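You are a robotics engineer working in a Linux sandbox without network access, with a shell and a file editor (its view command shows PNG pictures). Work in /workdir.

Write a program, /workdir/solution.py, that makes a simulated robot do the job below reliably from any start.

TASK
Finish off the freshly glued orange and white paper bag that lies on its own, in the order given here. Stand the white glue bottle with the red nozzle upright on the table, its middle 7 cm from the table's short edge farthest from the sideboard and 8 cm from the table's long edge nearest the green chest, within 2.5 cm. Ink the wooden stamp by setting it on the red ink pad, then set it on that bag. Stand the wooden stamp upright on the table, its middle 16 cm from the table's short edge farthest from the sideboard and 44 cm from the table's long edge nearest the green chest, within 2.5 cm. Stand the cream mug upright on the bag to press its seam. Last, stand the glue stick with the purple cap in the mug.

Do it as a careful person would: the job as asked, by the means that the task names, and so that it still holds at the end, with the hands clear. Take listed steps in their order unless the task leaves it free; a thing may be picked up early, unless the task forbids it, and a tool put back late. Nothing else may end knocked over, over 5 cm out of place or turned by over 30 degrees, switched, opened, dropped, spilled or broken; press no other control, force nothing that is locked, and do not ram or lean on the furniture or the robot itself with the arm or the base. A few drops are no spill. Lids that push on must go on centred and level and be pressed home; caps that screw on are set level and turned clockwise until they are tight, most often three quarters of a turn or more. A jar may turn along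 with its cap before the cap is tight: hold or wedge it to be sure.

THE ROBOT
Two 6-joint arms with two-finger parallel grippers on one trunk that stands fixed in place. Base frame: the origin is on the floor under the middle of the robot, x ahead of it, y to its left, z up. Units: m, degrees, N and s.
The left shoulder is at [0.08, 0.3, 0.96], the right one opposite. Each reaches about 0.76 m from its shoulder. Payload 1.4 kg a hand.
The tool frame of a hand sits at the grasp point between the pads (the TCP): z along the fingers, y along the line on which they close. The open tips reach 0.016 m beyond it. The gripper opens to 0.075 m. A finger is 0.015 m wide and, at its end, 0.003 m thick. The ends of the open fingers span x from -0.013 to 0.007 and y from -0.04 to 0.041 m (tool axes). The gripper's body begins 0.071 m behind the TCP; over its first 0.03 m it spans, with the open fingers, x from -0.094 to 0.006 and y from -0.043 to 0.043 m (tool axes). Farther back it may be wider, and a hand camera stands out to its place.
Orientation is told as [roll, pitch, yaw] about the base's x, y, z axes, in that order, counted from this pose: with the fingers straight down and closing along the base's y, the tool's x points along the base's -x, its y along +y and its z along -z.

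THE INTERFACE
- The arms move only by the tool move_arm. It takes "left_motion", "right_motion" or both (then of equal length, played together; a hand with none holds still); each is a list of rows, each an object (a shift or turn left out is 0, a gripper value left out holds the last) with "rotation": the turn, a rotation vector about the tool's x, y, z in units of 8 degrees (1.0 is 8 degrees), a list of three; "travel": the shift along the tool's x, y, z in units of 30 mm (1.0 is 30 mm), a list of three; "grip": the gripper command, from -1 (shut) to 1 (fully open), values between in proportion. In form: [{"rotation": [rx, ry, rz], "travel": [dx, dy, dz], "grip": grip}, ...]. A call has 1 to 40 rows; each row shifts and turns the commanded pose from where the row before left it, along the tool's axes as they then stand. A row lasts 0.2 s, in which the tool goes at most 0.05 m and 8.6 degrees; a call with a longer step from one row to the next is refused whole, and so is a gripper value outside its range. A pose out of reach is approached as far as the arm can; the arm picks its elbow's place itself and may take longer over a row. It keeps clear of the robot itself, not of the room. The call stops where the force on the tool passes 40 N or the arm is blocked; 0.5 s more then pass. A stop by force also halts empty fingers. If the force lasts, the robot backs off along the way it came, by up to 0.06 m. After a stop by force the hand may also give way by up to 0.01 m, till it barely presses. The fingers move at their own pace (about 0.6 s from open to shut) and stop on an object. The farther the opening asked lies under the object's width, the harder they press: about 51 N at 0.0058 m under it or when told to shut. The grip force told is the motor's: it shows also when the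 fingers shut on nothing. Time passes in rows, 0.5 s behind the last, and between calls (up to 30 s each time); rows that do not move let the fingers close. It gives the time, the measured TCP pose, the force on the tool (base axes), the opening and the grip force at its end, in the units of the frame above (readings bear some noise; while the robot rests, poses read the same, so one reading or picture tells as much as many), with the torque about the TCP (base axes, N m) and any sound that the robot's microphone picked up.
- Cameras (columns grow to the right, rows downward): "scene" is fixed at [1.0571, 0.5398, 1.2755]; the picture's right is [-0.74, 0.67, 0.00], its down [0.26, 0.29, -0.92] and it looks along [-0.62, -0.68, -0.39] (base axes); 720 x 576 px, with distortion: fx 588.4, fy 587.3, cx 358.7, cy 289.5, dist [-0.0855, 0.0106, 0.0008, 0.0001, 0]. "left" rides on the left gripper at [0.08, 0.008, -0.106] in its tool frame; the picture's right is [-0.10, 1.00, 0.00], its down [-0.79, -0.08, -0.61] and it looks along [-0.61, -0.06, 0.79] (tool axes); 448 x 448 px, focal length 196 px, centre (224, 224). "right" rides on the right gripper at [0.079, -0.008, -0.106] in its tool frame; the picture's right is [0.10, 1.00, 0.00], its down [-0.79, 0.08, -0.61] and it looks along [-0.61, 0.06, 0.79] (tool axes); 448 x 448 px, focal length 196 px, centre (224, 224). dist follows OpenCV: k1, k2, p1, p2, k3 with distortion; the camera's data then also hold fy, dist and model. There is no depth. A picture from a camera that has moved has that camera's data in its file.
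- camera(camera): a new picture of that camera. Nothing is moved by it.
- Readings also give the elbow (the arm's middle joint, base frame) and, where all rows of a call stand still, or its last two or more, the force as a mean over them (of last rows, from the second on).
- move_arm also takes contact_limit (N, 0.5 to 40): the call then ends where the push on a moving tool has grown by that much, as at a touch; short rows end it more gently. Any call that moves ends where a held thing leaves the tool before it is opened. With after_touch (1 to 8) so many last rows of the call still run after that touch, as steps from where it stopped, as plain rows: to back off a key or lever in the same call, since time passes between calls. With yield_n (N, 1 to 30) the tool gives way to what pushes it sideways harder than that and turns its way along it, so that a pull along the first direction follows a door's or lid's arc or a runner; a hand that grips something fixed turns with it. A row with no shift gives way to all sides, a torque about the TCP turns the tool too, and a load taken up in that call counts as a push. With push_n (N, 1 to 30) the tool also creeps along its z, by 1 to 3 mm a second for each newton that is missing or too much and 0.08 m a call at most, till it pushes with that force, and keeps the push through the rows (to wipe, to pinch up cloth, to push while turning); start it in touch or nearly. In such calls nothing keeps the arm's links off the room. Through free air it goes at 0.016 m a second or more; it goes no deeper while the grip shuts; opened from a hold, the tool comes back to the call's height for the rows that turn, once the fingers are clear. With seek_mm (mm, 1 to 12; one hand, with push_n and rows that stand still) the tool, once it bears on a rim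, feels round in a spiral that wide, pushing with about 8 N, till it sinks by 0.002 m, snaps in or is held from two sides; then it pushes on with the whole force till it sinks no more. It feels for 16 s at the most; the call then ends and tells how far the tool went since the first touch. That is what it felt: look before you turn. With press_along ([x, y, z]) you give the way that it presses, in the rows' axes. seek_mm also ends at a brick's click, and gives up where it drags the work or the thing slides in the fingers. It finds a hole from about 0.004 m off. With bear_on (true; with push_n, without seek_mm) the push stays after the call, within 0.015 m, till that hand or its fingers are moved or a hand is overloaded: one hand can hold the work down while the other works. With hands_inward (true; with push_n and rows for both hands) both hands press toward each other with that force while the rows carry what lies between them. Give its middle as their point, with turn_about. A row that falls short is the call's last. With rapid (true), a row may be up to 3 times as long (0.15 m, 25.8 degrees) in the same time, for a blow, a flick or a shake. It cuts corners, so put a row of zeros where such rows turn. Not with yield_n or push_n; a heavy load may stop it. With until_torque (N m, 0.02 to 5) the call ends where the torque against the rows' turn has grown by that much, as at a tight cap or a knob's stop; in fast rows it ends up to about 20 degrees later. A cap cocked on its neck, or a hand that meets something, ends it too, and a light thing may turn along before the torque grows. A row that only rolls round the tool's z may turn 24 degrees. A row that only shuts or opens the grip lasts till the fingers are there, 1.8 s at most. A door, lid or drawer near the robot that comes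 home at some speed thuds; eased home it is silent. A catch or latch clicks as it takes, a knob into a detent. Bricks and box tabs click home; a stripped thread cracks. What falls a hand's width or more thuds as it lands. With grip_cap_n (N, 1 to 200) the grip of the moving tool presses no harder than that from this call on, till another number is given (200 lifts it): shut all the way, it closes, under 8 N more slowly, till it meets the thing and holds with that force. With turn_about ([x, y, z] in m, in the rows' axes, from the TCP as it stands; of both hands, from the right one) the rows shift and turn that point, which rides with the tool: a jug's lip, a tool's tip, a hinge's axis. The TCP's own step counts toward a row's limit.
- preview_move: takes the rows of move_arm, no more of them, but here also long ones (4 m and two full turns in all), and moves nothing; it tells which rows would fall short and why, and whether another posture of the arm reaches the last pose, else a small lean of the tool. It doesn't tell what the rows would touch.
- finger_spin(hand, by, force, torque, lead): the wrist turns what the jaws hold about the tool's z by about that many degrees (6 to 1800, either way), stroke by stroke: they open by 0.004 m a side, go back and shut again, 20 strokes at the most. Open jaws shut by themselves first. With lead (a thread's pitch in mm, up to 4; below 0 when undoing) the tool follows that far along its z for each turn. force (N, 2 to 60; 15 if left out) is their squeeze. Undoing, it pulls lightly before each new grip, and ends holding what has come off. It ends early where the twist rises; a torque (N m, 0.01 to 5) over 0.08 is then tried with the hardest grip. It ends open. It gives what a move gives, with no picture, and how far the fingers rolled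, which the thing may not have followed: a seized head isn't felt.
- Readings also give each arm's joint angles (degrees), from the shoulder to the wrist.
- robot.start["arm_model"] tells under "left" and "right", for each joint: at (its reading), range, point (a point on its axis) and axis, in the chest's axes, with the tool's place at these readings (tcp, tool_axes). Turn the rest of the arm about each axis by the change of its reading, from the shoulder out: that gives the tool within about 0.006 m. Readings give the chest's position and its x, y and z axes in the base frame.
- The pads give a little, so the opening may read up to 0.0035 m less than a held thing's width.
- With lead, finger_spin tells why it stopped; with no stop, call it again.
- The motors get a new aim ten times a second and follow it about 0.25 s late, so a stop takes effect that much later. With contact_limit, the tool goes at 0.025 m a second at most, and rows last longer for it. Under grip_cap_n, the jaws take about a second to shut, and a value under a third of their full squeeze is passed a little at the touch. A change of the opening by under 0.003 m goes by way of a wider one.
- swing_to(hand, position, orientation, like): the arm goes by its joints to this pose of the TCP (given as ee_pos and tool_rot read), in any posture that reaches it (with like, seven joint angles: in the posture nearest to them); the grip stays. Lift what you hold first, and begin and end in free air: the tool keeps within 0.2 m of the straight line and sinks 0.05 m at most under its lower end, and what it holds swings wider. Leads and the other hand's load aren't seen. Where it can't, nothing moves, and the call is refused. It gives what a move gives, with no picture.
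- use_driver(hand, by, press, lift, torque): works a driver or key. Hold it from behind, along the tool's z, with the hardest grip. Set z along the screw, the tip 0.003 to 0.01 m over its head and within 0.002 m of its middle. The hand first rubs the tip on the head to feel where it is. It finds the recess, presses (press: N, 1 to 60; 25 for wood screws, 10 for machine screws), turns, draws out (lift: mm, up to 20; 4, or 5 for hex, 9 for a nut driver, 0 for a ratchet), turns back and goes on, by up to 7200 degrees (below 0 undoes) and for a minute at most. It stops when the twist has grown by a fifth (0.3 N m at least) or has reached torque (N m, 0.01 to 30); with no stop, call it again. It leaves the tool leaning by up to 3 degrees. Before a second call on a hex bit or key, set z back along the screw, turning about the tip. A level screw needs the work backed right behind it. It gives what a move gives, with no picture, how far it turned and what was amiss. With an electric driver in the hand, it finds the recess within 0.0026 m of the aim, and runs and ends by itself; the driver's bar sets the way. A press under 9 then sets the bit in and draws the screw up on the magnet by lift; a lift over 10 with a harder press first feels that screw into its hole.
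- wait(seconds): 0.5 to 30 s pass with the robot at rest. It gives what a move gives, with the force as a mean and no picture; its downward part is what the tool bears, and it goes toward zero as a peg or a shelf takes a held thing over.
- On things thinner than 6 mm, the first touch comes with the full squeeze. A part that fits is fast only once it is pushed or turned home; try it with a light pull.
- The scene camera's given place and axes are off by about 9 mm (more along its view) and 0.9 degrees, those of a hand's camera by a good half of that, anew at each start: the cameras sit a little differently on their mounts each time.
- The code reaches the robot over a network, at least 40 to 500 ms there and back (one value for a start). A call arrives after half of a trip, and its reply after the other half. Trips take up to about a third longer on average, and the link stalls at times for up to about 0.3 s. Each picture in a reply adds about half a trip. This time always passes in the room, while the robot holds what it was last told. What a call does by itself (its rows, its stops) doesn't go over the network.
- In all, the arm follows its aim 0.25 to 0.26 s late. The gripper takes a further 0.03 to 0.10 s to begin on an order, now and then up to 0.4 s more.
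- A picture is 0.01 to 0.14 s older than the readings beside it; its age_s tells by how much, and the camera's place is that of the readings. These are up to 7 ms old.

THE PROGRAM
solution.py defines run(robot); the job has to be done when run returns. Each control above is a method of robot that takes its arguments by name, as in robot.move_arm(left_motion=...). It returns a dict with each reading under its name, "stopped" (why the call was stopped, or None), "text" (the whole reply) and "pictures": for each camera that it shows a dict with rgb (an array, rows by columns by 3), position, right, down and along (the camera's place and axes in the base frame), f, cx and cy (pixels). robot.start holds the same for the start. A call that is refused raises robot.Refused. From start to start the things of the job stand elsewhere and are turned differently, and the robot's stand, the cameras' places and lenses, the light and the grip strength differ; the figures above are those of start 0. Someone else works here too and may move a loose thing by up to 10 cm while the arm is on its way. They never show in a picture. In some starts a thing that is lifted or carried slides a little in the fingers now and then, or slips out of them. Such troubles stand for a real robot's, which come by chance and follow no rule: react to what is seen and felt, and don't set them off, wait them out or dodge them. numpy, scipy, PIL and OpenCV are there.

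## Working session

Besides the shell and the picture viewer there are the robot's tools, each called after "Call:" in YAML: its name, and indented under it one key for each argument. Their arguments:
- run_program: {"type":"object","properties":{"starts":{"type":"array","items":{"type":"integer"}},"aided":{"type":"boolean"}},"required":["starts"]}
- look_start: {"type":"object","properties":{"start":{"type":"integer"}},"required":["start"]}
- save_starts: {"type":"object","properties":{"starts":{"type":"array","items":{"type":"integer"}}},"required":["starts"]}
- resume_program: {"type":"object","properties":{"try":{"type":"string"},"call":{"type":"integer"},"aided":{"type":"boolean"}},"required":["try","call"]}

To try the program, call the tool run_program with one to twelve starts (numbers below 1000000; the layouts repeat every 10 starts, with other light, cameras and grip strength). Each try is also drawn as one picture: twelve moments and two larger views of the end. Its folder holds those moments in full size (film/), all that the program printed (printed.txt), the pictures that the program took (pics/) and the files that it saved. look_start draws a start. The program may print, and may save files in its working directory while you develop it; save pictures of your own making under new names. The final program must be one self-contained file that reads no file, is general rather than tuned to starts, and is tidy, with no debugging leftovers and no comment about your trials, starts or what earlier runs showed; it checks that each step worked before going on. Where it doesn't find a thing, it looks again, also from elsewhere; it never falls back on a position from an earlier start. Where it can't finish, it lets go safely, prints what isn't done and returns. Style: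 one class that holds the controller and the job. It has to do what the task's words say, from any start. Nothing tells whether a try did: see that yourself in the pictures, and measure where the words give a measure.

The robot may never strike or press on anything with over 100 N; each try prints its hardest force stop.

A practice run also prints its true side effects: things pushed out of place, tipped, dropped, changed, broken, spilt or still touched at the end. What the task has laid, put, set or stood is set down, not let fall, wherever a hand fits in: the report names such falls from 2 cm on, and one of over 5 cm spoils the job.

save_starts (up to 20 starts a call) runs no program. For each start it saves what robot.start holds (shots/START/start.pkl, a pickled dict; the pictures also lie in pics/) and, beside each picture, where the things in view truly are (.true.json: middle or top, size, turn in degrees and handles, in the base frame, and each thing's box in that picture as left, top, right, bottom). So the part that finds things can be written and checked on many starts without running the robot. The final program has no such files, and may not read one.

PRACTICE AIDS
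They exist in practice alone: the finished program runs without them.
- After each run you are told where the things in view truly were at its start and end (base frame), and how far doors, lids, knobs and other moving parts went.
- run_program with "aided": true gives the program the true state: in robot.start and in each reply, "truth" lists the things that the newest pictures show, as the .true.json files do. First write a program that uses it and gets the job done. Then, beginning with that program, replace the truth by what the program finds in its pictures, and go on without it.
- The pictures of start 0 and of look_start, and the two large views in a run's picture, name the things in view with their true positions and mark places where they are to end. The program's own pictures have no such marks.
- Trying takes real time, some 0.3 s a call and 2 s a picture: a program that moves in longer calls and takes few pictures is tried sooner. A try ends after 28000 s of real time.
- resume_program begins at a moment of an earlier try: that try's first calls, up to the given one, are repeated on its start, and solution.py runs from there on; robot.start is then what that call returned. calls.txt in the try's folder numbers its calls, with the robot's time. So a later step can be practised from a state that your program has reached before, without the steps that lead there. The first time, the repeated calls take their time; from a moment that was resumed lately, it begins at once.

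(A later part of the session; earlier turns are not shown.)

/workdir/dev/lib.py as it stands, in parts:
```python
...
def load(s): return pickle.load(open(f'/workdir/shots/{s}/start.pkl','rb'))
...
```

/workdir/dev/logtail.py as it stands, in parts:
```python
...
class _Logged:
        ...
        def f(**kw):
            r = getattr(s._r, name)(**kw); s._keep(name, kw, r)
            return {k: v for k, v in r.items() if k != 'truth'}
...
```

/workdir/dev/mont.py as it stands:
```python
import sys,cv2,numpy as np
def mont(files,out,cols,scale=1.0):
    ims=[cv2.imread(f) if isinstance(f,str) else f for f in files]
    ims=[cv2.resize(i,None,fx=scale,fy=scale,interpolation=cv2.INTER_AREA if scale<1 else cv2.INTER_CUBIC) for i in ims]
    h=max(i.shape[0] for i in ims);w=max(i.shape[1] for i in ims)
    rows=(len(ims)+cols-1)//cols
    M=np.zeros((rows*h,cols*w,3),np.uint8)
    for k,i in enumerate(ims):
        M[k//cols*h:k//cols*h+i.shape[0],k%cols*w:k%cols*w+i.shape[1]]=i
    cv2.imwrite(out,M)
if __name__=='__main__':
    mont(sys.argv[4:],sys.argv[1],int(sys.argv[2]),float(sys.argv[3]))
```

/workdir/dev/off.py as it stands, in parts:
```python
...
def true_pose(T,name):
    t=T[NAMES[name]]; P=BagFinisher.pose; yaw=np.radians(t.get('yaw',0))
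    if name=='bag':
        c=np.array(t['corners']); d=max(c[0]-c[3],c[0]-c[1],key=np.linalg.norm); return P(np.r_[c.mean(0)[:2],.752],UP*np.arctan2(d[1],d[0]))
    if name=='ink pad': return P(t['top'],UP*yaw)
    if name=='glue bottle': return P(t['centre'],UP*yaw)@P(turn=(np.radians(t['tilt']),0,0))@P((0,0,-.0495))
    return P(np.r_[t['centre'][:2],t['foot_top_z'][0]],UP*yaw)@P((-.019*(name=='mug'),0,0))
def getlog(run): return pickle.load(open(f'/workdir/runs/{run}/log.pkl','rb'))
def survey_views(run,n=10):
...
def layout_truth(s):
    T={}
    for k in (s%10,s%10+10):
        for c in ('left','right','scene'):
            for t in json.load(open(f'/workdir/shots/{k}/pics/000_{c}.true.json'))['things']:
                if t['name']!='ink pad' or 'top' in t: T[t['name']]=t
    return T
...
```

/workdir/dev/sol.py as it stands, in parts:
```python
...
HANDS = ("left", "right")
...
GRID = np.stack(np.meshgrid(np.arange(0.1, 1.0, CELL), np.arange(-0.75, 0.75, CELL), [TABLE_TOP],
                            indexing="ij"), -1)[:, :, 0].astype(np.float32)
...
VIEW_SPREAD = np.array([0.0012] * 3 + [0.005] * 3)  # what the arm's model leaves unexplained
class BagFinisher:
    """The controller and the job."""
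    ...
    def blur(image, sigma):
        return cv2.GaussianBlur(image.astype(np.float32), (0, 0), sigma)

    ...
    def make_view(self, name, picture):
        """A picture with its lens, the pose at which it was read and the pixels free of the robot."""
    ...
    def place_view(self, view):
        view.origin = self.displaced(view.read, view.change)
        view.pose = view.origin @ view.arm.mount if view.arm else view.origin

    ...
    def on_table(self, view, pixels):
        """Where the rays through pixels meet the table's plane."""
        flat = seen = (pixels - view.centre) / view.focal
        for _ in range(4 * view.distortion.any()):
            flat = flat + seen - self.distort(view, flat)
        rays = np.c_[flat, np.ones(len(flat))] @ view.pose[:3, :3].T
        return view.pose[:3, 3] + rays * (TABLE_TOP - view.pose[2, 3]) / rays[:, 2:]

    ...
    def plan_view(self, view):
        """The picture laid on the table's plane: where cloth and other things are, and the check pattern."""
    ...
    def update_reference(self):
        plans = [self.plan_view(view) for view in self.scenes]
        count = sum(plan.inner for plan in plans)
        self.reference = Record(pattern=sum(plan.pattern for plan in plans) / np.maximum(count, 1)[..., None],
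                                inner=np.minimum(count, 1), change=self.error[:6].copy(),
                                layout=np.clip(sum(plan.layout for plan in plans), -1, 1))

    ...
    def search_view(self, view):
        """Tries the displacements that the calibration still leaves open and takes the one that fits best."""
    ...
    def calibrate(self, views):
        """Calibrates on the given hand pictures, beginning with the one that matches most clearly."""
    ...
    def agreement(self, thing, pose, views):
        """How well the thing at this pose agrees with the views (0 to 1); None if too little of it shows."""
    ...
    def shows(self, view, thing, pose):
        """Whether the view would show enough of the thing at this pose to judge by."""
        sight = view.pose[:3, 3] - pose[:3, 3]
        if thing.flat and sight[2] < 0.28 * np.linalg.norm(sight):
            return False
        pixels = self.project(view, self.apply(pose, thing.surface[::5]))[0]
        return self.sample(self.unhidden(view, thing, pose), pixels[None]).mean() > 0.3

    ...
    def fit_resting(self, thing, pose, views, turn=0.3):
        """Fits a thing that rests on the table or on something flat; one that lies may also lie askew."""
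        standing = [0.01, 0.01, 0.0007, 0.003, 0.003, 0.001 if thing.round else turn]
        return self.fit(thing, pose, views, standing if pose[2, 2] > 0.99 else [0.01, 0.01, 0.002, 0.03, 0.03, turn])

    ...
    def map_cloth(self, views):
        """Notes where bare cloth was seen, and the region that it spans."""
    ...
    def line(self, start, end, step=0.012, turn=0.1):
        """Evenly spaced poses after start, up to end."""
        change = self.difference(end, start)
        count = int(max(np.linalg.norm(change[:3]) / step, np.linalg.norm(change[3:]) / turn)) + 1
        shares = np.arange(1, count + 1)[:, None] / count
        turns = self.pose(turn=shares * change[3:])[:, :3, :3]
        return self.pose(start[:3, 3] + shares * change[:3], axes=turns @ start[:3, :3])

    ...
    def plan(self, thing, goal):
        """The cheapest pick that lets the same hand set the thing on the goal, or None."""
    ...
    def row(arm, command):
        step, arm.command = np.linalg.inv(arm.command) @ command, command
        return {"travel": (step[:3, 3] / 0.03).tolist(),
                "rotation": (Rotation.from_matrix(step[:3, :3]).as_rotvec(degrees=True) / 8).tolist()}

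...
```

View /workdir/dev/a.png

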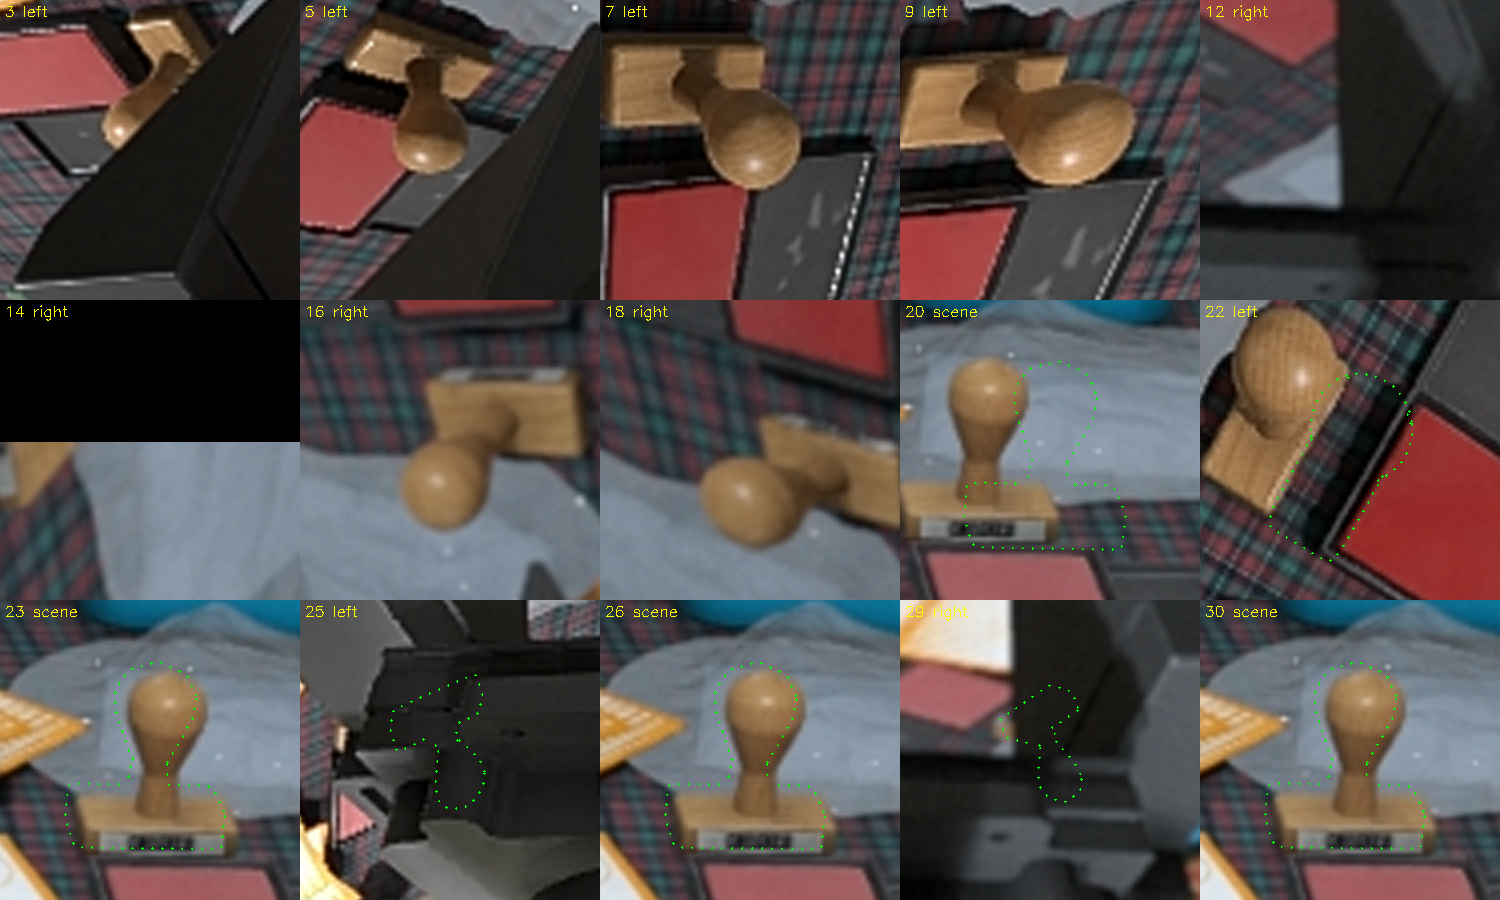

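```bash
cd /workdir; export OMP_NUM_THREADS=1 OPENBLAS_NUM_THREADS=1; cat > dev/v4.py <<'EOF'
from off import *
run=sys.argv[1]
B,V,log=survey_views(run)
for _ in range(16): B.random.normal(size=(1500,3))
sv=B.search_view; lv=B.locate_view
def s(v):
    r=sv(v); print('  search',[v is x for x in V].index(True),round(r,2),B.on_table(v,v.centre[None]*(1,.5))[0,:2]*1000); return r
B.search_view=s
B.calibrate(V); print([any(v is m for m in B.matched) for v in V])
print(B.error[:6]*1000); print(B.error[6:22]*1000); print(B.error[22:]*1000)
for v in V: print((v.change-v.effects@B.error[v.arm.errors])*1000,len(v.pairs[0]))
views=V+B.scenes[-1:]; B.map_cloth(views); T=layout_truth(int(run.split('start')[1]))
for th in B.things.values():
    p,q=B.fit_resting(th,true_pose(T,th.name),views); p,q=B.fit_resting(th,p,views); print(th.name,p[:3,3]*1000,round(q,2),[round(B.agreement(th,p,[v]) or 0,2) if B.shows(v,th,p) else None for v in views])
ims=[]
for v in [B.scenes[1]]+V:
    pl=B.plan_view(v); im=np.uint8(np.clip((pl.image/255)**.7*255,0,255)*pl.seen[...,None])[20:400,150:600,::-1].copy()
    for k in range(0,450,50): cv2.line(im,(k,0),(k,380),(0,255,0),1); cv2.line(im,(0,k),(450,k),(0,255,0),1)
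    ims.append(im)
ims.append(ims[0]*0)
cv2.imwrite('dev/a.png',np.vstack([np.hstack(ims[i:i+4]) for i in range(0,12,4)]))
EOF
timeout 300 python dev/v4.py 011_start203 | sed 's/np.float64//g'
```

```text
  search 0 14.19 [274. 297.]
  search 1 18.81 [ 252.4 -262.7]
  search 2 9.8 [350.5 278.5]
  search 3 21.59 [594.6 308.5]
  search 4 4.06 [646.1  92.1]
  search 5 18.07 [405.1  52.6]
  search 6 214.71 [ 356.6 -299.6]
  search 7 17.84 [ 608.5 -191.8]
  search 8 6.94 [635.7 -69.4]
  search 9 19.97 [414.8 -61.5]
  search 6 214.82 [ 356.5 -299.9]
  search 3 23.87 [613.8 322.7]
  search 9 23.62 [439.2 -83.5]
  search 1 308.05 [ 275.3 -266.4]
  search 5 1.72 [430.8  55. ]
  search 7 279.18 [ 625.4 -207.6]
  search 0 8.27 [318.5 288.1]
  search 2 6.92 [385.  276.6]
  search 8 240.74 [657.2 -72.4]
  search 4 258.0 [672.   91.3]
[True, True, True, True, True, True, True, True, True, True]
[  0.5   4.2 -10.1   5.  -12.  -22.3]
[ 69.3  62.8 -17.7 -64.1  55.2  61.3  -4.1  -1.   31.6 -10.9   1.7 -10.6  -1.3  -6.5  -1.8   7.7]
[-20.6   9.8 -13.9 -30.3  -6.6  37.7   0.   -0.4  12.1  -0.9   0.4   0.7   0.4  -3.6  -1.4   1.9]
[ 1.9 -5.1  1.2 16.8  0.5 -1.5] 60
[ 0.6  0.2 -0.  -0.3 -2.7 -1.2] 103
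[ 0.2 -5.9 -3.1 -1.5  7.3 -2.8] 40
[ 4.5 10.6  0.9 -7.3 -7.6  5.7] 143
[ -5.    7.4   1.  -16.1  -0.4  -2.7] 198
[ -2.1  -7.9   0.4  15.3   8.6 -14.4] 98
[ 0.3  0.9  0.3  3.1 -1.9 -2.1] 92
[-1.2  0.4  0.6 -2.1 -0.9  1.1] 206
[ 0.3 -0.2  0.2 -0.9 -1.3  1.3] 104
[ 0.2 -0.4 -1.3 -6.5  2.1 -2.8] 133
glue stick [ 459.7 -345.5  751.2] 0.83 [None, (0.72), None, None, None, None, (0.8), (0.79), None, None, (0.89)]
glue bottle [ 412.1 -289.   766. ] 0.69 [None, (0.88), None, None, (0.08), (0.8), (0.9), None, None, None, (0.9)]
stamp [616.2  12.7 748.2] 0.53 [None, None, None, None, (0.03), (0.91), None, None, (0.87), (0.88), (0.77)]
mug [ 600.8 -338.   751.1] 0.79 [(0.9), (0.94), (0.38), (0.28), None, None, (0.96), (0.91), None, None, (0.96)]
ink pad [602.  -81.3 763.6] 0.42 [(0.62), None, (0.29), (0.13), (0.23), (0.49), (0.55), (0.47), (0.43), (0.45), (0.52)]
bag [346.6 -98.6 751.6] 0.91 [(0.99), (0.97), (0.98), None, (0.4), (0.97), (0.97), None, None, (0.98), (0.97)]
```

View /workdir/dev/a.png

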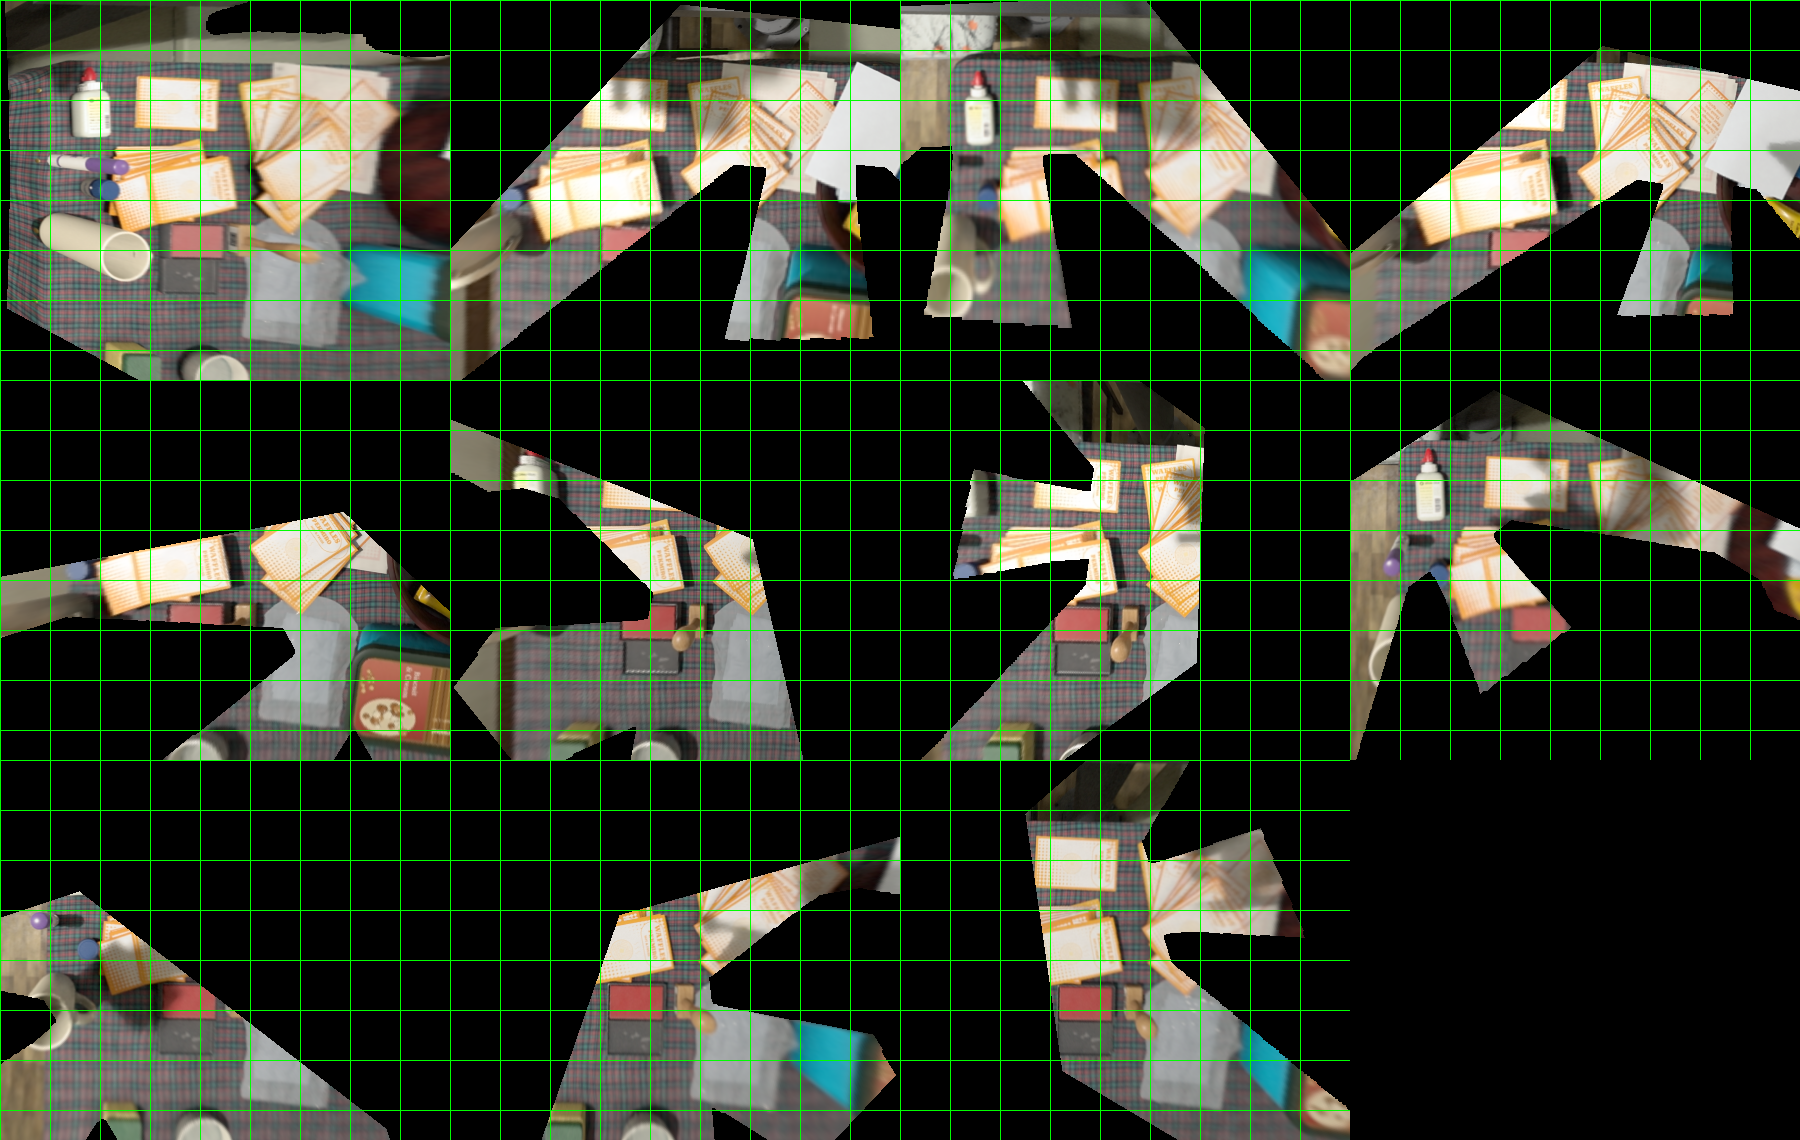

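```bash
cd /workdir; export OMP_NUM_THREADS=1 OPENBLAS_NUM_THREADS=1; ls runs | tr '\n' ' '; cat > dev/v5.py <<'EOF'
from off import *
run=sys.argv[1]
B,V,log=survey_views(run)
init=[B.on_table(v,v.centre[None]*(1,.5))[0,:2] for v in V]
sv=B.search_view
def s(v):
    r=sv(v); print('  search',[v is x for x in V].index(True),round(r,2),B.on_table(v,v.centre[None]*(1,.5))[0,:2]*1000); return r
B.search_view=s
B.calibrate(V); print([any(v is m for m in B.matched) for v in V])
print(B.error[:6]*1000); print(B.error[6:22]*1000); print(B.error[22:]*1000)
for v,i in zip(V,init): print((v.change-v.effects@B.error[v.arm.errors])*1000,len(v.pairs[0]),v.change*1000,i*1000,B.on_table(v,v.centre[None]*(1,.5))[0,:2]*1000)
EOF
timeout 300 python dev/v5.py 011_start203 | sed 's/np.float64//g'
```

```text
002_start1 003_start7 004_start16 004_start7 005_start0 005_start1 005_start11 005_start16 005_start2 005_start3 005_start4 005_start5 005_start8 005_start9 006_start7 007_start100 007_start102 007_start104 007_start108 008_start101 008_start103 008_start105 008_start106 008_start109 008_start110 008_start114 008_start118 009_start102 009_start107 009_start112 009_start117 009_start120 009_start124 009_start128 009_start131 010_start1000 010_start1013 010_start1028 010_start1031 010_start2005 010_start2106 010_start2209 010_start2302 011_start200 011_start201 011_start202 011_start203 011_start204 011_start205 011_start206 011_start207 011_start208 011_start209 011_start210 011_start214   search 0 14.5 [273.8 296.7]
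  search 1 18.48 [ 252.  -262.8]
  search 2 10.25 [350.9 282. ]
  search 3 20.29 [594.8 306.8]
  search 4 6.07 [646.6  91.5]
  search 5 21.46 [404.9  52.5]
  search 6 214.95 [ 356.6 -299.6]
  search 7 17.42 [ 608.5 -191.7]
  search 8 6.86 [636.  -69.7]
  search 9 19.44 [414.9 -61.6]
  search 6 214.71 [ 356.4 -299.7]
  search 5 40.97 [420.1  53.7]
  search 3 236.96 [618.9 283.7]
  search 9 284.52 [436.3 -64.7]
  search 1 313.48 [ 272.4 -263.4]
  search 7 286.64 [ 627.5 -190.6]
  search 0 244.25 [298.8 294.4]
  search 2 201.14 [375.5 278. ]
  search 8 244.58 [656.4 -68. ]
  search 4 288.88 [668.   59.6]
[True, True, True, True, True, True, True, True, True, True]
[  6.3   3.5  -7.8   4.6 -13.1 -10.6]
[  4.   -0.5  -6.3 -43.5  21.3  -9.4   0.9  -0.6   0.9   0.2  -0.4  -0.9   0.6   3.4  -2.1  -0.2]
[-12.1  -0.9 -10.3 -29.9  -6.7  34.3   0.5   0.2   8.9  -1.4  -0.    0.7   0.1  -3.3  -2.4   1.7]
[ 0.2 -0.4 -0.3 -2.7 -0.8 -0.8] 61 [ 13.1  -4.4  -2.  -27.5 -51.1  12.8] [278.1 305.5] [299.4 293.1]
[ 0.6 -0.9  0.2 -0.  -2.  -1.6] 106 [  9.8   0.6   0.5  13.4 -41.  -49.7] [ 256.8 -275.5] [ 272.9 -263.6]
[ 0.3  0.6  0.4 -0.6 -2.8  3.5] 59 [ 13.   -3.4  -3.1 -26.6 -48.7  18.3] [359.2 284.9] [375.8 276. ]
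[ 0.1  0.1  0.3 -4.2 -2.4 -0.3] 140 [ 11.2  -5.5  -1.5 -41.7 -40.    3.9] [605.5 289.2] [620.  277.9]
[-0.4 -0.5  0.2  3.   0.2 -2.9] 186 [  7.4  -8.9  -1.1 -45.4 -19.7  -2.7] [658.8  71.3] [668.   58.6]
[-0.3  0.8 -1.   5.8 -2.1  0.8] 126 [  5.4  -9.6  -5.3 -44.3 -12.9  12.6] [420.6  61.7] [426.1  50.5]
[ 0.4  0.1  0.4  2.6 -3.4 -1.9] 95 [  8.6   1.   -0.7  21.  -42.1 -49.9] [ 368.6 -309.3] [ 375.5 -299.9]
[-0.6  0.4  0.9 -0.7 -0.8  1.7] 198 [  8.   -4.4   3.7  12.9 -23.8 -41.5] [ 604.  -196.9] [ 626.6 -190.5]
[-0.1  0.2 -0.3  0.7 -1.7  2.1] 114 [  6.3  -0.1   0.6  43.8 -16.3 -34.7] [655.9 -68.7] [655.4 -68.4]
[-0.4 -0.4 -1.4 -6.7  1.6 -2.2] 135 [  5.8   2.5  -1.1  31.5 -11.8 -48.1] [435.1 -62.8] [435.9 -63.2]
```

```bash
cd /workdir; export OMP_NUM_THREADS=1 OPENBLAS_NUM_THREADS=1; cat > dev/v6.py <<'EOF'
from off import *
run=sys.argv[1]
B,V,log=survey_views(run)
B.calibrate(V)
for v in V+B.scenes: v.colours={}
pickle.dump((B,V),open('/tmp/v6.pkl','wb'))
R=B.reference; ims=[]
def show(p,L): 
    a=np.uint8(np.clip(128+60*p.pattern[...,0],0,255)); im=np.dstack([a,a,a]); im[L<0]=(0,0,200); im[L==0]=0; return im[20:400,150:600]
ims.append(show(R,R.layout))
for k in (3,4,5,2,0):
    pl=B.plan_view(V[k]); ims.append(show(pl,pl.layout))
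    for dy in (0,8,14,16,18,-16):
        P=np.roll(pl.pattern,dy,1); L=np.roll(pl.layout,dy,1); I=np.roll(pl.inner,dy,1)
        print(k,dy,'pattern',round(float((P*R.pattern).sum()/np.sqrt(((P**2).sum(-1)*R.inner).sum()*((R.pattern**2).sum(-1)*I).sum())),3),int((I*R.inner).sum()),'layout',int((L*R.layout).sum()),'cloth-on-other',int(((L>0)&(R.layout<0)).sum()),'other-on-cloth',int(((L<0)&(R.layout>0)).sum()))
cv2.imwrite('dev/a.png',np.vstack([np.hstack(ims[i:i+3]) for i in range(0,6,3)]))
EOF
timeout 300 python dev/v6.py 011_start203 | sed 's/np.float64//g'
```

```text
3 0 pattern 0.741 21189 layout 27766 cloth-on-other 6050 other-on-cloth 10760
3 8 pattern 0.309 21780 layout 31859 cloth-on-other 5055 other-on-cloth 10169
3 14 pattern 0.398 21952 layout 34228 cloth-on-other 4489 other-on-cloth 9625
3 16 pattern 0.472 21929 layout 34768 cloth-on-other 4411 other-on-cloth 9429
3 18 pattern 0.579 21836 layout 35138 cloth-on-other 4352 other-on-cloth 9255
3 -16 pattern 0.453 19828 layout 20849 cloth-on-other 7247 other-on-cloth 11740
4 0 pattern 0.871 25075 layout 24861 cloth-on-other 6507 other-on-cloth 5270
4 8 pattern 0.385 25922 layout 28163 cloth-on-other 5595 other-on-cloth 5150
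4 14 pattern 0.493 26048 layout 29097 cloth-on-other 5208 other-on-cloth 5378
4 16 pattern 0.534 26015 layout 29240 cloth-on-other 5093 other-on-cloth 5489
4 18 pattern 0.686 25935 layout 29233 cloth-on-other 5023 other-on-cloth 5611
4 -16 pattern 0.478 22360 layout 18231 cloth-on-other 7928 other-on-cloth 5344
5 0 pattern 0.923 16069 layout 30801 cloth-on-other 4420 other-on-cloth 2360
5 8 pattern 0.477 16229 layout 33617 cloth-on-other 3806 other-on-cloth 1698
5 14 pattern 0.556 15626 layout 33015 cloth-on-other 3896 other-on-cloth 1794
5 16 pattern 0.561 15331 layout 32504 cloth-on-other 4008 other-on-cloth 1881
5 18 pattern 0.705 15031 layout 31789 cloth-on-other 4206 other-on-cloth 1993
5 -16 pattern 0.532 13148 layout 16851 cloth-on-other 6793 other-on-cloth 6466
2 0 pattern 0.875 7615 layout 28665 cloth-on-other 6654 other-on-cloth 6265
2 8 pattern 0.485 7767 layout 29913 cloth-on-other 6078 other-on-cloth 6445
2 14 pattern 0.536 7670 layout 29468 cloth-on-other 5899 other-on-cloth 6863
2 16 pattern 0.546 7576 layout 29040 cloth-on-other 5909 other-on-cloth 7043
2 18 pattern 0.649 7491 layout 28593 cloth-on-other 5925 other-on-cloth 7219
2 -16 pattern 0.456 5801 layout 20148 cloth-on-other 9061 other-on-cloth 7900
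0 0 pattern 0.837 7893 layout 34493 cloth-on-other 8719 other-on-cloth 9773
0 8 pattern 0.442 7912 layout 36625 cloth-on-other 7995 other-on-cloth 9536
0 14 pattern 0.474 7714 layout 36676 cloth-on-other 7778 other-on-cloth 9685
0 16 pattern 0.496 7642 layout 36448 cloth-on-other 7748 other-on-cloth 9794
0 18 pattern 0.609 7577 layout 36198 cloth-on-other 7717 other-on-cloth 9906
0 -16 pattern 0.456 6161 layout 24467 cloth-on-other 11218 other-on-cloth 11906
```

View /workdir/dev/a.png

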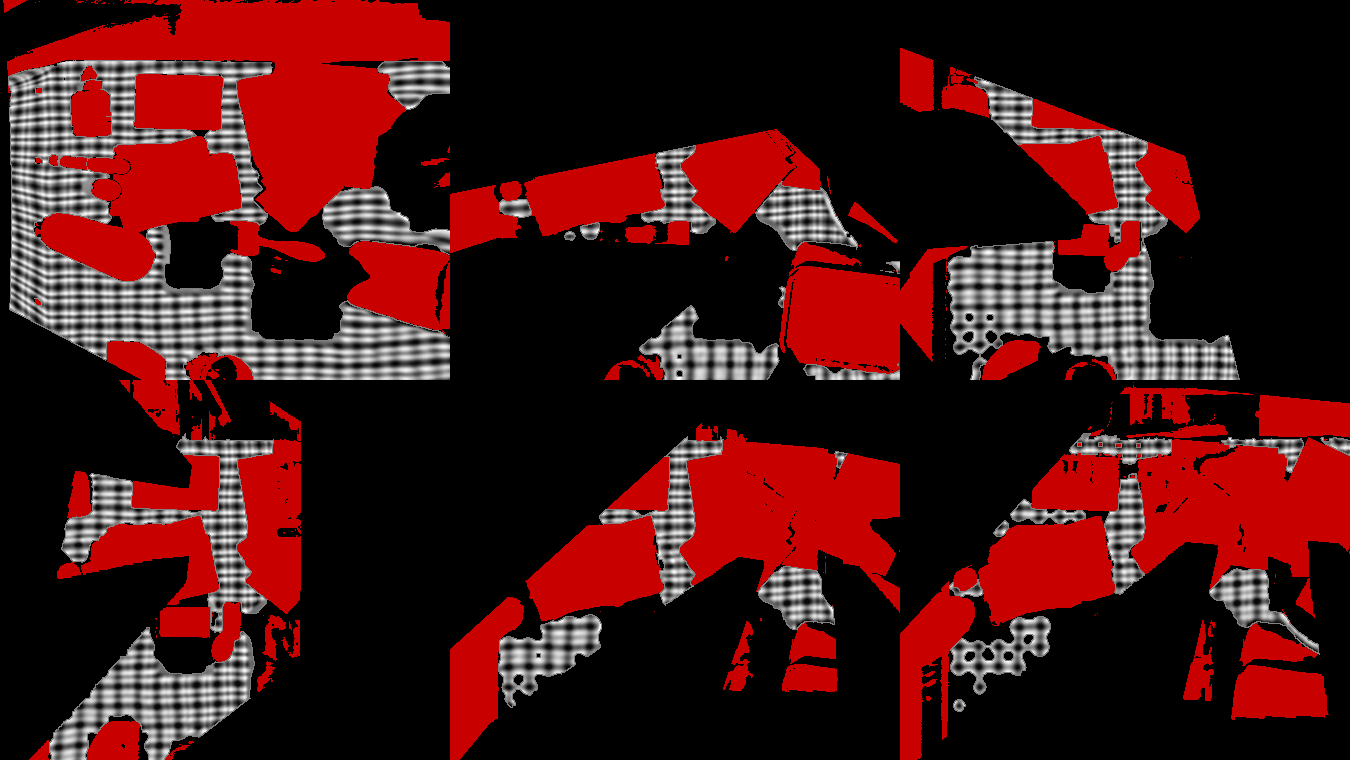

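```bash
cd /workdir; export OMP_NUM_THREADS=1 OPENBLAS_NUM_THREADS=1; rm -f /tmp/found*.pkl /tmp/cal*.pkl /tmp/u2.pkl; mkdir -p dev/old5 dev/gold; cp dev/p?.py dev/old5/; cat > dev/w1.py <<'EOF'
# golden calibrations of all logged surveys
from off import *
import glob,os
runs=sorted(os.path.basename(os.path.dirname(p)) for p in glob.glob('/workdir/runs/0*/log.pkl') if os.path.basename(os.path.dirname(p))[:3]>='005')
for run in runs[int(sys.argv[1])::2]:
    if os.path.exists(f'dev/gold/{run}.pkl'): continue
    log=getlog(run); k=next(i for i,e in enumerate(log) if e['call']=='camera' and e['args']['camera']=='scene')
    small=[{a:b for a,b in e.items() if a!='notes'} for e in log[:k+1]]; del log
    pickle.dump(small,open(f'dev/gold/{run}.log','wb'))
    B,V,log=survey_views(run); del log
    B.calibrate(V)
    chi=[round(float(np.linalg.norm((v.change-v.effects@B.error[v.arm.errors])/VIEW_SPREAD)),1) for v in V]
    print(run,len(B.matched),len(V),chi,'prior',round(float(np.linalg.norm(B.error/B.error_spread)),1),flush=True)
    pickle.dump(dict(pairs=[getattr(v,'pairs',None) for v in V],chi=chi,error=B.error,gains=B.gains,mounts={h:a.mount for h,a in B.arms.items()}),open(f'dev/gold/{run}.pkl','wb'))
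EOF
(timeout 570 python dev/w1.py 0 > /tmp/w1a.txt 2>&1 &) ; timeout 570 python dev/w1.py 1 > /tmp/w1b.txt 2>&1; cat /tmp/w1a.txt /tmp/w1b.txt | sort
```

```text
005_start0 10 10 [1.1, 2.8, 1.2, 1.2, 1.4, 2.5, 1.3, 1.0, 1.1, 1.8] prior 3.5
005_start1 9 10 [0.7, 0.6, 0.5, 1.3, 0.4, 0.9, 1.0, 0.0, 0.7, 1.4] prior 3.8
005_start11 9 10 [1.0, 0.5, 1.1, 0.8, 0.4, 0.7, 1.0, 0.0, 0.6, 1.5] prior 4.1
005_start16 10 10 [0.8, 0.6, 0.7, 0.8, 0.6, 1.3, 0.6, 1.0, 0.4, 0.8] prior 3.2
005_start2 10 10 [0.7, 1.8, 1.4, 1.5, 0.8, 2.0, 1.0, 1.2, 1.0, 1.8] prior 4.6
005_start3 10 10 [0.8, 1.4, 0.8, 1.0, 0.7, 1.8, 0.9, 0.8, 0.7, 2.1] prior 3.9
005_start4 10 10 [1.5, 0.6, 1.1, 0.8, 1.2, 1.9, 1.5, 0.9, 1.1, 1.6] prior 5.8
005_start5 10 10 [1.1, 1.1, 1.0, 0.9, 1.1, 1.8, 1.4, 1.2, 0.9, 2.3] prior 4.9
005_start8 10 10 [1.2, 0.8, 0.7, 1.0, 0.4, 1.1, 1.1, 0.9, 0.9, 2.0] prior 4.7
005_start9 10 10 [1.2, 1.0, 1.5, 1.5, 1.2, 3.1, 1.4, 0.9, 0.6, 1.7] prior 3.1
006_start7 10 10 [1.3, 0.7, 0.9, 1.0, 0.9, 1.8, 0.8, 1.2, 0.9, 1.4] prior 3.7
007_start100 10 10 [1.1, 1.0, 1.6, 1.0, 1.6, 2.1, 1.1, 0.9, 1.1, 1.9] prior 3.9
007_start102 10 10 [1.0, 0.7, 1.3, 1.2, 0.6, 2.0, 1.5, 1.3, 0.8, 1.4] prior 5.0
007_start104 10 10 [1.4, 0.8, 1.2, 1.1, 1.3, 1.9, 1.1, 1.1, 1.4, 1.5] prior 5.3
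007_start108 10 10 [0.9, 0.9, 0.8, 0.8, 0.9, 1.3, 1.3, 1.1, 0.5, 1.8] prior 4.0
008_start101 7 10 [0.9, 0.0, 1.2, 1.4, 0.7, 1.8, 0.0, 0.0, 0.9, 0.9] prior 5.7
008_start103 10 10 [0.9, 1.1, 0.9, 0.9, 0.9, 2.0, 1.0, 1.3, 0.6, 1.8] prior 4.0
008_start105 10 10 [1.1, 0.9, 1.1, 0.6, 0.7, 2.2, 1.5, 1.1, 0.8, 2.0] prior 4.0
008_start106 10 10 [0.8, 0.7, 0.7, 0.6, 0.5, 1.0, 0.5, 0.9, 0.6, 0.8] prior 2.9
008_start109 10 10 [0.9, 1.1, 1.7, 1.7, 1.5, 2.7, 1.5, 0.7, 0.5, 1.3] prior 3.4
008_start110 10 10 [1.5, 2.4, 1.3, 1.2, 1.5, 2.5, 1.3, 0.9, 1.6, 1.6] prior 3.8
008_start114 10 10 [1.3, 0.7, 1.2, 0.7, 1.1, 1.1, 1.1, 0.9, 0.7, 1.6] prior 5.2
008_start118 10 10 [1.2, 0.7, 1.1, 1.0, 0.9, 1.4, 1.8, 0.5, 0.7, 1.8] prior 5.4
009_start102 10 10 [1.2, 0.7, 1.3, 1.2, 0.7, 2.1, 1.4, 1.2, 0.6, 1.2] prior 5.1
009_start107 10 10 [0.9, 0.7, 1.1, 0.9, 1.1, 1.5, 0.9, 1.0, 0.7, 1.1] prior 3.8
009_start112 10 10 [1.0, 1.2, 0.8, 1.0, 0.7, 1.8, 1.1, 1.3, 0.7, 1.9] prior 4.8
009_start117 10 10 [0.7, 0.8, 1.0, 0.9, 0.9, 1.8, 0.8, 0.9, 0.6, 1.3] prior 4.2
009_start120 10 10 [1.2, 0.8, 1.4, 1.0, 1.5, 1.7, 1.4, 1.1, 1.0, 1.5] prior 3.2
009_start124 10 10 [1.2, 0.9, 1.2, 1.0, 1.2, 1.6, 1.2, 1.0, 1.0, 1.9] prior 4.9
009_start128 10 10 [1.5, 1.2, 1.0, 0.9, 0.8, 1.3, 1.3, 1.4, 1.3, 2.0] prior 5.2
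009_start131 8 10 [0.7, 0.0, 0.8, 0.8, 0.4, 0.9, 1.1, 0.0, 0.9, 1.3] prior 3.8
010_start1000 10 10 [1.3, 0.8, 1.4, 1.6, 1.7, 2.2, 1.0, 0.9, 1.1, 1.6] prior 4.0
010_start1013 10 10 [0.6, 1.0, 1.2, 1.2, 0.8, 1.8, 0.9, 1.1, 0.5, 1.8] prior 3.6
010_start1028 10 10 [1.3, 0.7, 0.9, 0.8, 0.6, 1.2, 1.6, 0.6, 1.0, 1.7] prior 4.8
010_start1031 9 10 [0.4, 0.7, 0.9, 0.8, 0.6, 0.8, 1.2, 0.0, 1.1, 1.1] prior 3.9
010_start2005 10 10 [0.7, 1.2, 0.9, 0.9, 0.9, 1.8, 1.7, 1.8, 0.7, 1.8] prior 4.0
010_start2106 10 10 [1.0, 0.7, 0.7, 0.7, 0.8, 0.9, 0.7, 1.0, 0.8, 0.9] prior 3.5
010_start2209 10 10 [1.0, 1.1, 1.5, 1.6, 1.2, 3.1, 1.4, 1.3, 0.6, 1.4] prior 2.6
010_start2302 10 10 [1.5, 1.4, 1.3, 1.2, 0.7, 1.5, 1.2, 1.5, 0.7, 2.0] prior 4.4
011_start200 10 10 [1.1, 0.9, 1.5, 1.3, 1.6, 2.3, 1.0, 0.9, 1.0, 1.7] prior 3.8
011_start201 9 10 [0.8, 0.7, 1.4, 1.0, 0.5, 0.9, 0.9, 0.0, 0.7, 1.7] prior 5.2
011_start202 10 10 [0.7, 1.8, 1.4, 1.0, 0.7, 2.1, 1.3, 1.3, 1.1, 2.0] prior 4.5
011_start203 10 10 [0.7, 1.0, 1.1, 1.0, 1.0, 1.6, 1.0, 1.0, 0.6, 1.9] prior 3.7
011_start205 10 10 [1.0, 1.6, 1.2, 0.9, 0.9, 1.6, 1.8, 1.7, 0.7, 1.8] prior 4.4
011_start206 10 10 [1.2, 0.7, 0.8, 0.8, 0.5, 1.3, 0.8, 1.1, 0.6, 0.7] prior 3.6
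011_start207 10 10 [1.0, 0.7, 0.7, 1.0, 0.8, 1.3, 0.8, 1.2, 0.8, 1.2] prior 3.6
011_start208 10 10 [0.7, 0.6, 0.6, 1.0, 0.7, 1.0, 1.3, 0.8, 0.8, 1.6] prior 4.6
011_start209 10 10 [1.4, 0.8, 1.5, 1.6, 1.4, 3.3, 1.3, 1.2, 0.7, 2.0] prior 3.7
011_start214 10 10 [1.4, 0.7, 1.2, 1.0, 1.1, 1.9, 1.4, 0.9, 1.5, 1.7] prior 5.6
```

```bash
cd /workdir; export OMP_NUM_THREADS=1 OPENBLAS_NUM_THREADS=1; ls dev/gold | wc -l
cat >> dev/off.py <<'EOF'
def gold_views(run):
    log=pickle.load(open(f'/workdir/dev/gold/{run}.log','rb')); st=log[0]
    B=BagFinisher(Record(start=st)); B.scenes=[B.make_view('scene',st['pictures']['scene'])]
    V=[B.make_view(h,st['pictures'][h]) for h in HANDS]
    for e in log[1:]:
        if e['call']!='camera': B.reading.update({k:v for k,v in e.items() if k!='pictures'}); continue
        c=e['args']['camera']; v=B.make_view(c,e['pictures'][c])
        if c=='scene': B.scenes.append(v); break
        V.append(v)
    return B,V,pickle.load(open(f'/workdir/dev/gold/{run}.pkl','rb'))
import glob as _g,os as _o
GOLD=sorted(_o.path.basename(p)[:-4] for p in _g.glob('/workdir/dev/gold/*.pkl'))
EOF
cat > dev/w2.py <<'EOF'
# wide search benchmark: variants of the layout term
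from off import *
def hp(B,L,s):
    k=np.abs(L).astype(np.float32); return np.float32(k*(L-B.blur(L,s)/(B.blur(k,s)+1e-4)))
def corr(B,plan,reach):
    half,R=10,B.reference; size,span=(21,21),half+reach
    cover=cv2.blur(plan.inner*cv2.blur(R.inner,(reach,reach)),size); known=cv2.blur(np.abs(plan.layout*R.layout),size)
    oe,e=(plan.pattern**2).sum(-1),(R.pattern**2).sum(-1); H=[(hp(B,R.layout,s),hp(B,plan.layout,s)) for s in (4,8)]
    P,F=[],[]
    for i,j in itertools.product(*(range(span,l-span,12) for l in cover.shape)):
        if cover[i,j]<.35 and known[i,j]<=.5: continue
        patch=np.s_[i-half:i+half+1,j-half:j+half+1]; window=np.s_[i-span:i+span+1,j-span:j+span+1]
        sl=lambda f,m: cv2.matchTemplate(f[window],m[patch],cv2.TM_CCORR)
        F.append([sl(R.pattern,plan.pattern)/np.sqrt((sl(e,plan.inner)+25)*(sl(R.inner,oe)+25)),sl(R.layout,plan.layout)/441]+[sl(*h)/441 for h in H])
        w=plan.inner[patch]*R.inner[patch]+1e-3; P.append((GRID[patch]*w[...,None]).sum((0,1),float)/w.sum(dtype=float))
    return np.reshape(P,(-1,3)),np.reshape(F,(-1,4,2*reach+1,2*reach+1))
VAR=[(1,.7,0,0),(1,0,0,0),(1,0,3,0),(1,0,0,2),(1,0,0,4)]
for run in GOLD[int(sys.argv[1])::int(sys.argv[2])]:
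    B,V,G=gold_views(run); B.gains=G['gains']
    for h in HANDS: B.arms[h].mount=G['mounts'][h]
    B.update_reference(); out=[]
    for v,pairs in zip(V,G['pairs']):
        if pairs is None: continue
        c0=v.change.copy(); B.place_view(v); cache={}; row=[]
        for w in VAR:
            def correlate(plan,reach,with_layout=False):
                if not cache: cache['r']=corr(B,plan,reach)
                P,F=cache['r']; return P,np.einsum('k,nkij->nij',np.float32(w),F)
            B.correlate=correlate; v.change=c0.copy(); B.place_view(v)
            cl=B.search_view(v); d=np.median(np.linalg.norm(B.on_table(v,pairs[0])-B.on_table(B.scenes[0],pairs[1]),axis=1))
            row.append((round(float(cl),1),round(d*1000)))
        out.append(row)
    print(run,json.dumps(out),flush=True)
EOF
(timeout 560 python dev/w2.py 0 4 > /tmp/w2a.txt 2>&1 &) ; timeout 560 python dev/w2.py 2 4 > /tmp/w2b.txt 2>&1; sleep 5
cat > dev/w3.py <<'EOF'
import sys,json,numpy as np
rows=[(l.split()[0],np.array(json.loads(l.split(' ',1)[1]))) for f in sys.argv[1:] for l in open(f) if l[0]=='0']
A=np.concatenate([r for _,r in rows]); print(len(rows),len(A))
for k in range(A.shape[1]):
    ok=A[:,k,1]<8; print(k,'wrong',(~ok).sum(),'clarity of wrong',np.sort(A[~ok,k,0])[::-1][:10],'right pct',np.percentile(A[ok,k,0],[5,25,50,75]))
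EOF
python dev/w3.py /tmp/w2a.txt /tmp/w2b.txt; tail -2 /tmp/w2a.txt | cut -c1-300
```

```text
100
22 216
0 wrong 32 clarity of wrong [21.6 17.5 10.9 10.1  9.5  8.6  6.6  6.4  6.2  5.9] right pct [ 1.8   6.7  14.35 28.4 ]
1 wrong 10 clarity of wrong [13.1  9.1  5.8  5.3  4.9  2.4  1.6  1.6  1.   0.9] right pct [ 2.3    7.425 13.05  19.25 ]
2 wrong 12 clarity of wrong [13.5 12.  11.   7.8  5.5  4.8  2.9  2.4  1.7  1.7] right pct [ 2.315  8.475 14.2   21.65 ]
3 wrong 14 clarity of wrong [12.6 12.2 11.7 10.6 10.3  7.4  4.5  2.   2.   1.8] right pct [ 2.505  9.275 15.5   25.275]
4 wrong 16 clarity of wrong [19.7 12.3 10.5  8.3  4.2  3.6  3.3  2.1  1.7  1.3] right pct [ 1.9    8.775 16.65  27.625]
010_start1013 [[[0.1, 11], [7.8, 2], [8.6, 1], [12.7, 1], [15.5, 1]], [[18.7, 1], [32.9, 1], [31.1, 1], [43.4, 1], [42.9, 1]], [[7.5, 5], [12.0, 4], [13.7, 5], [15.3, 5], [16.9, 5]], [[0.2, 2], [0.4, 2], [1.6, 1], [3.8, 1], [4.4, 2]], [[25.4, 1], [20.0, 1], [19.9, 1], [25.3, 1], [30.5, 2]], [[40.9, 
010_start2106 [[[12.2, 4], [4.1, 5], [6.7, 4], [9.5, 4], [14.9, 4]], [[4.6, 2], [4.3, 1], [3.0, 1], [3.2, 1], [2.0, 2]], [[15.3, 3], [17.3, 3], [19.4, 3], [18.1, 2], [17.7, 2]], [[10.6, 2], [11.9, 2], [12.1, 2], [13.7, 2], [14.8, 2]], [[19.2, 2], [28.0, 2], [33.4, 2], [34.1, 2], [38.3, 2]], [[31.9, 
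```

```bash
cd /workdir; export OMP_NUM_THREADS=1 OPENBLAS_NUM_THREADS=1; python - <<'EOF'
import json,numpy as np
for f in ('/tmp/w2a.txt','/tmp/w2b.txt'):
    for l in open(f):
        if l[0]!='0': print(l); continue
        r=np.array(json.loads(l.split(' ',1)[1]))
        print(l.split()[0].ljust(14),'  '.join(''.join('.' if d<8 else 'X' if c>4 else 'x' for c,d in r[:,k]) for k in range(5)),[(i,r[i,1].tolist()) for i in range(len(r)) if r[i,1,1]>=8])
EOF
```

```text
005_start0     ..........  ..........  ..........  ..........  .......... []
005_start2     ..xx......  .....X....  .....X....  .....x....  .......... [(5, [9.1, 43.0])]
005_start8     XX........  xx........  xx........  xx........  xx........ [(0, [1.6, 42.0]), (1, [0.9, 39.0])]
007_start102   ..xxXX.x..  ...xXX.X.x  ...xXx.X.X  ..XxXX.X.x  ..x.Xx.X.. [(3, [1.0, 43.0]), (4, [5.8, 43.0]), (5, [5.3, 63.0]), (7, [13.1, 43.0]), (9, [2.4, 43.0])]
008_start103   x.xx...x..  x.........  x.........  x.........  x..x...... [(0, [1.6, 40.0])]
008_start110   ..........  ..........  ..........  ..........  .......... []
009_start107   ........X.  ..........  ..........  ..........  .......... []
009_start124   X.........  ..........  ..........  ..........  .......... []
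010_start1013  x......X..  ..........  ..........  ..........  .......... []
010_start2106  ..........  ..........  ..........  ..........  .......... []
011_start201   xx..xx.xx  X........  X........  X........  X...x.... [(0, [6.5, 12.0])]
005_start11    .xX......  .X.......  .X.......  .X.......  .X..x.... [(1, [4.9, 43.0])]
005_start4     ..........  ..........  ..........  ..........  .......... []
006_start7     ........X.  ..........  ..........  ..........  ........x. []
007_start108   .x........  ..........  ..........  ..........  .......... []
008_start106   ...x....x.  ..........  ..........  ..........  .......... []
008_start118   .x.....XX.  ..........  ..........  ..........  ........x. []
009_start117   ..x.......  ..........  ..........  ..........  .......... []
009_start131   ...x....  ........  ........  ...x....  ...x.... []
010_start1031  ...x...x.  .........  .........  .........  ......... []
010_start2302  ..........  ..........  ..........  ..........  ...x...... []
011_start203   ...XX.....  ..........  ..Xx......  ..XX......  ..XX...... []
011_start208   ..........  ..........  ..........  ..........  .......... []
```

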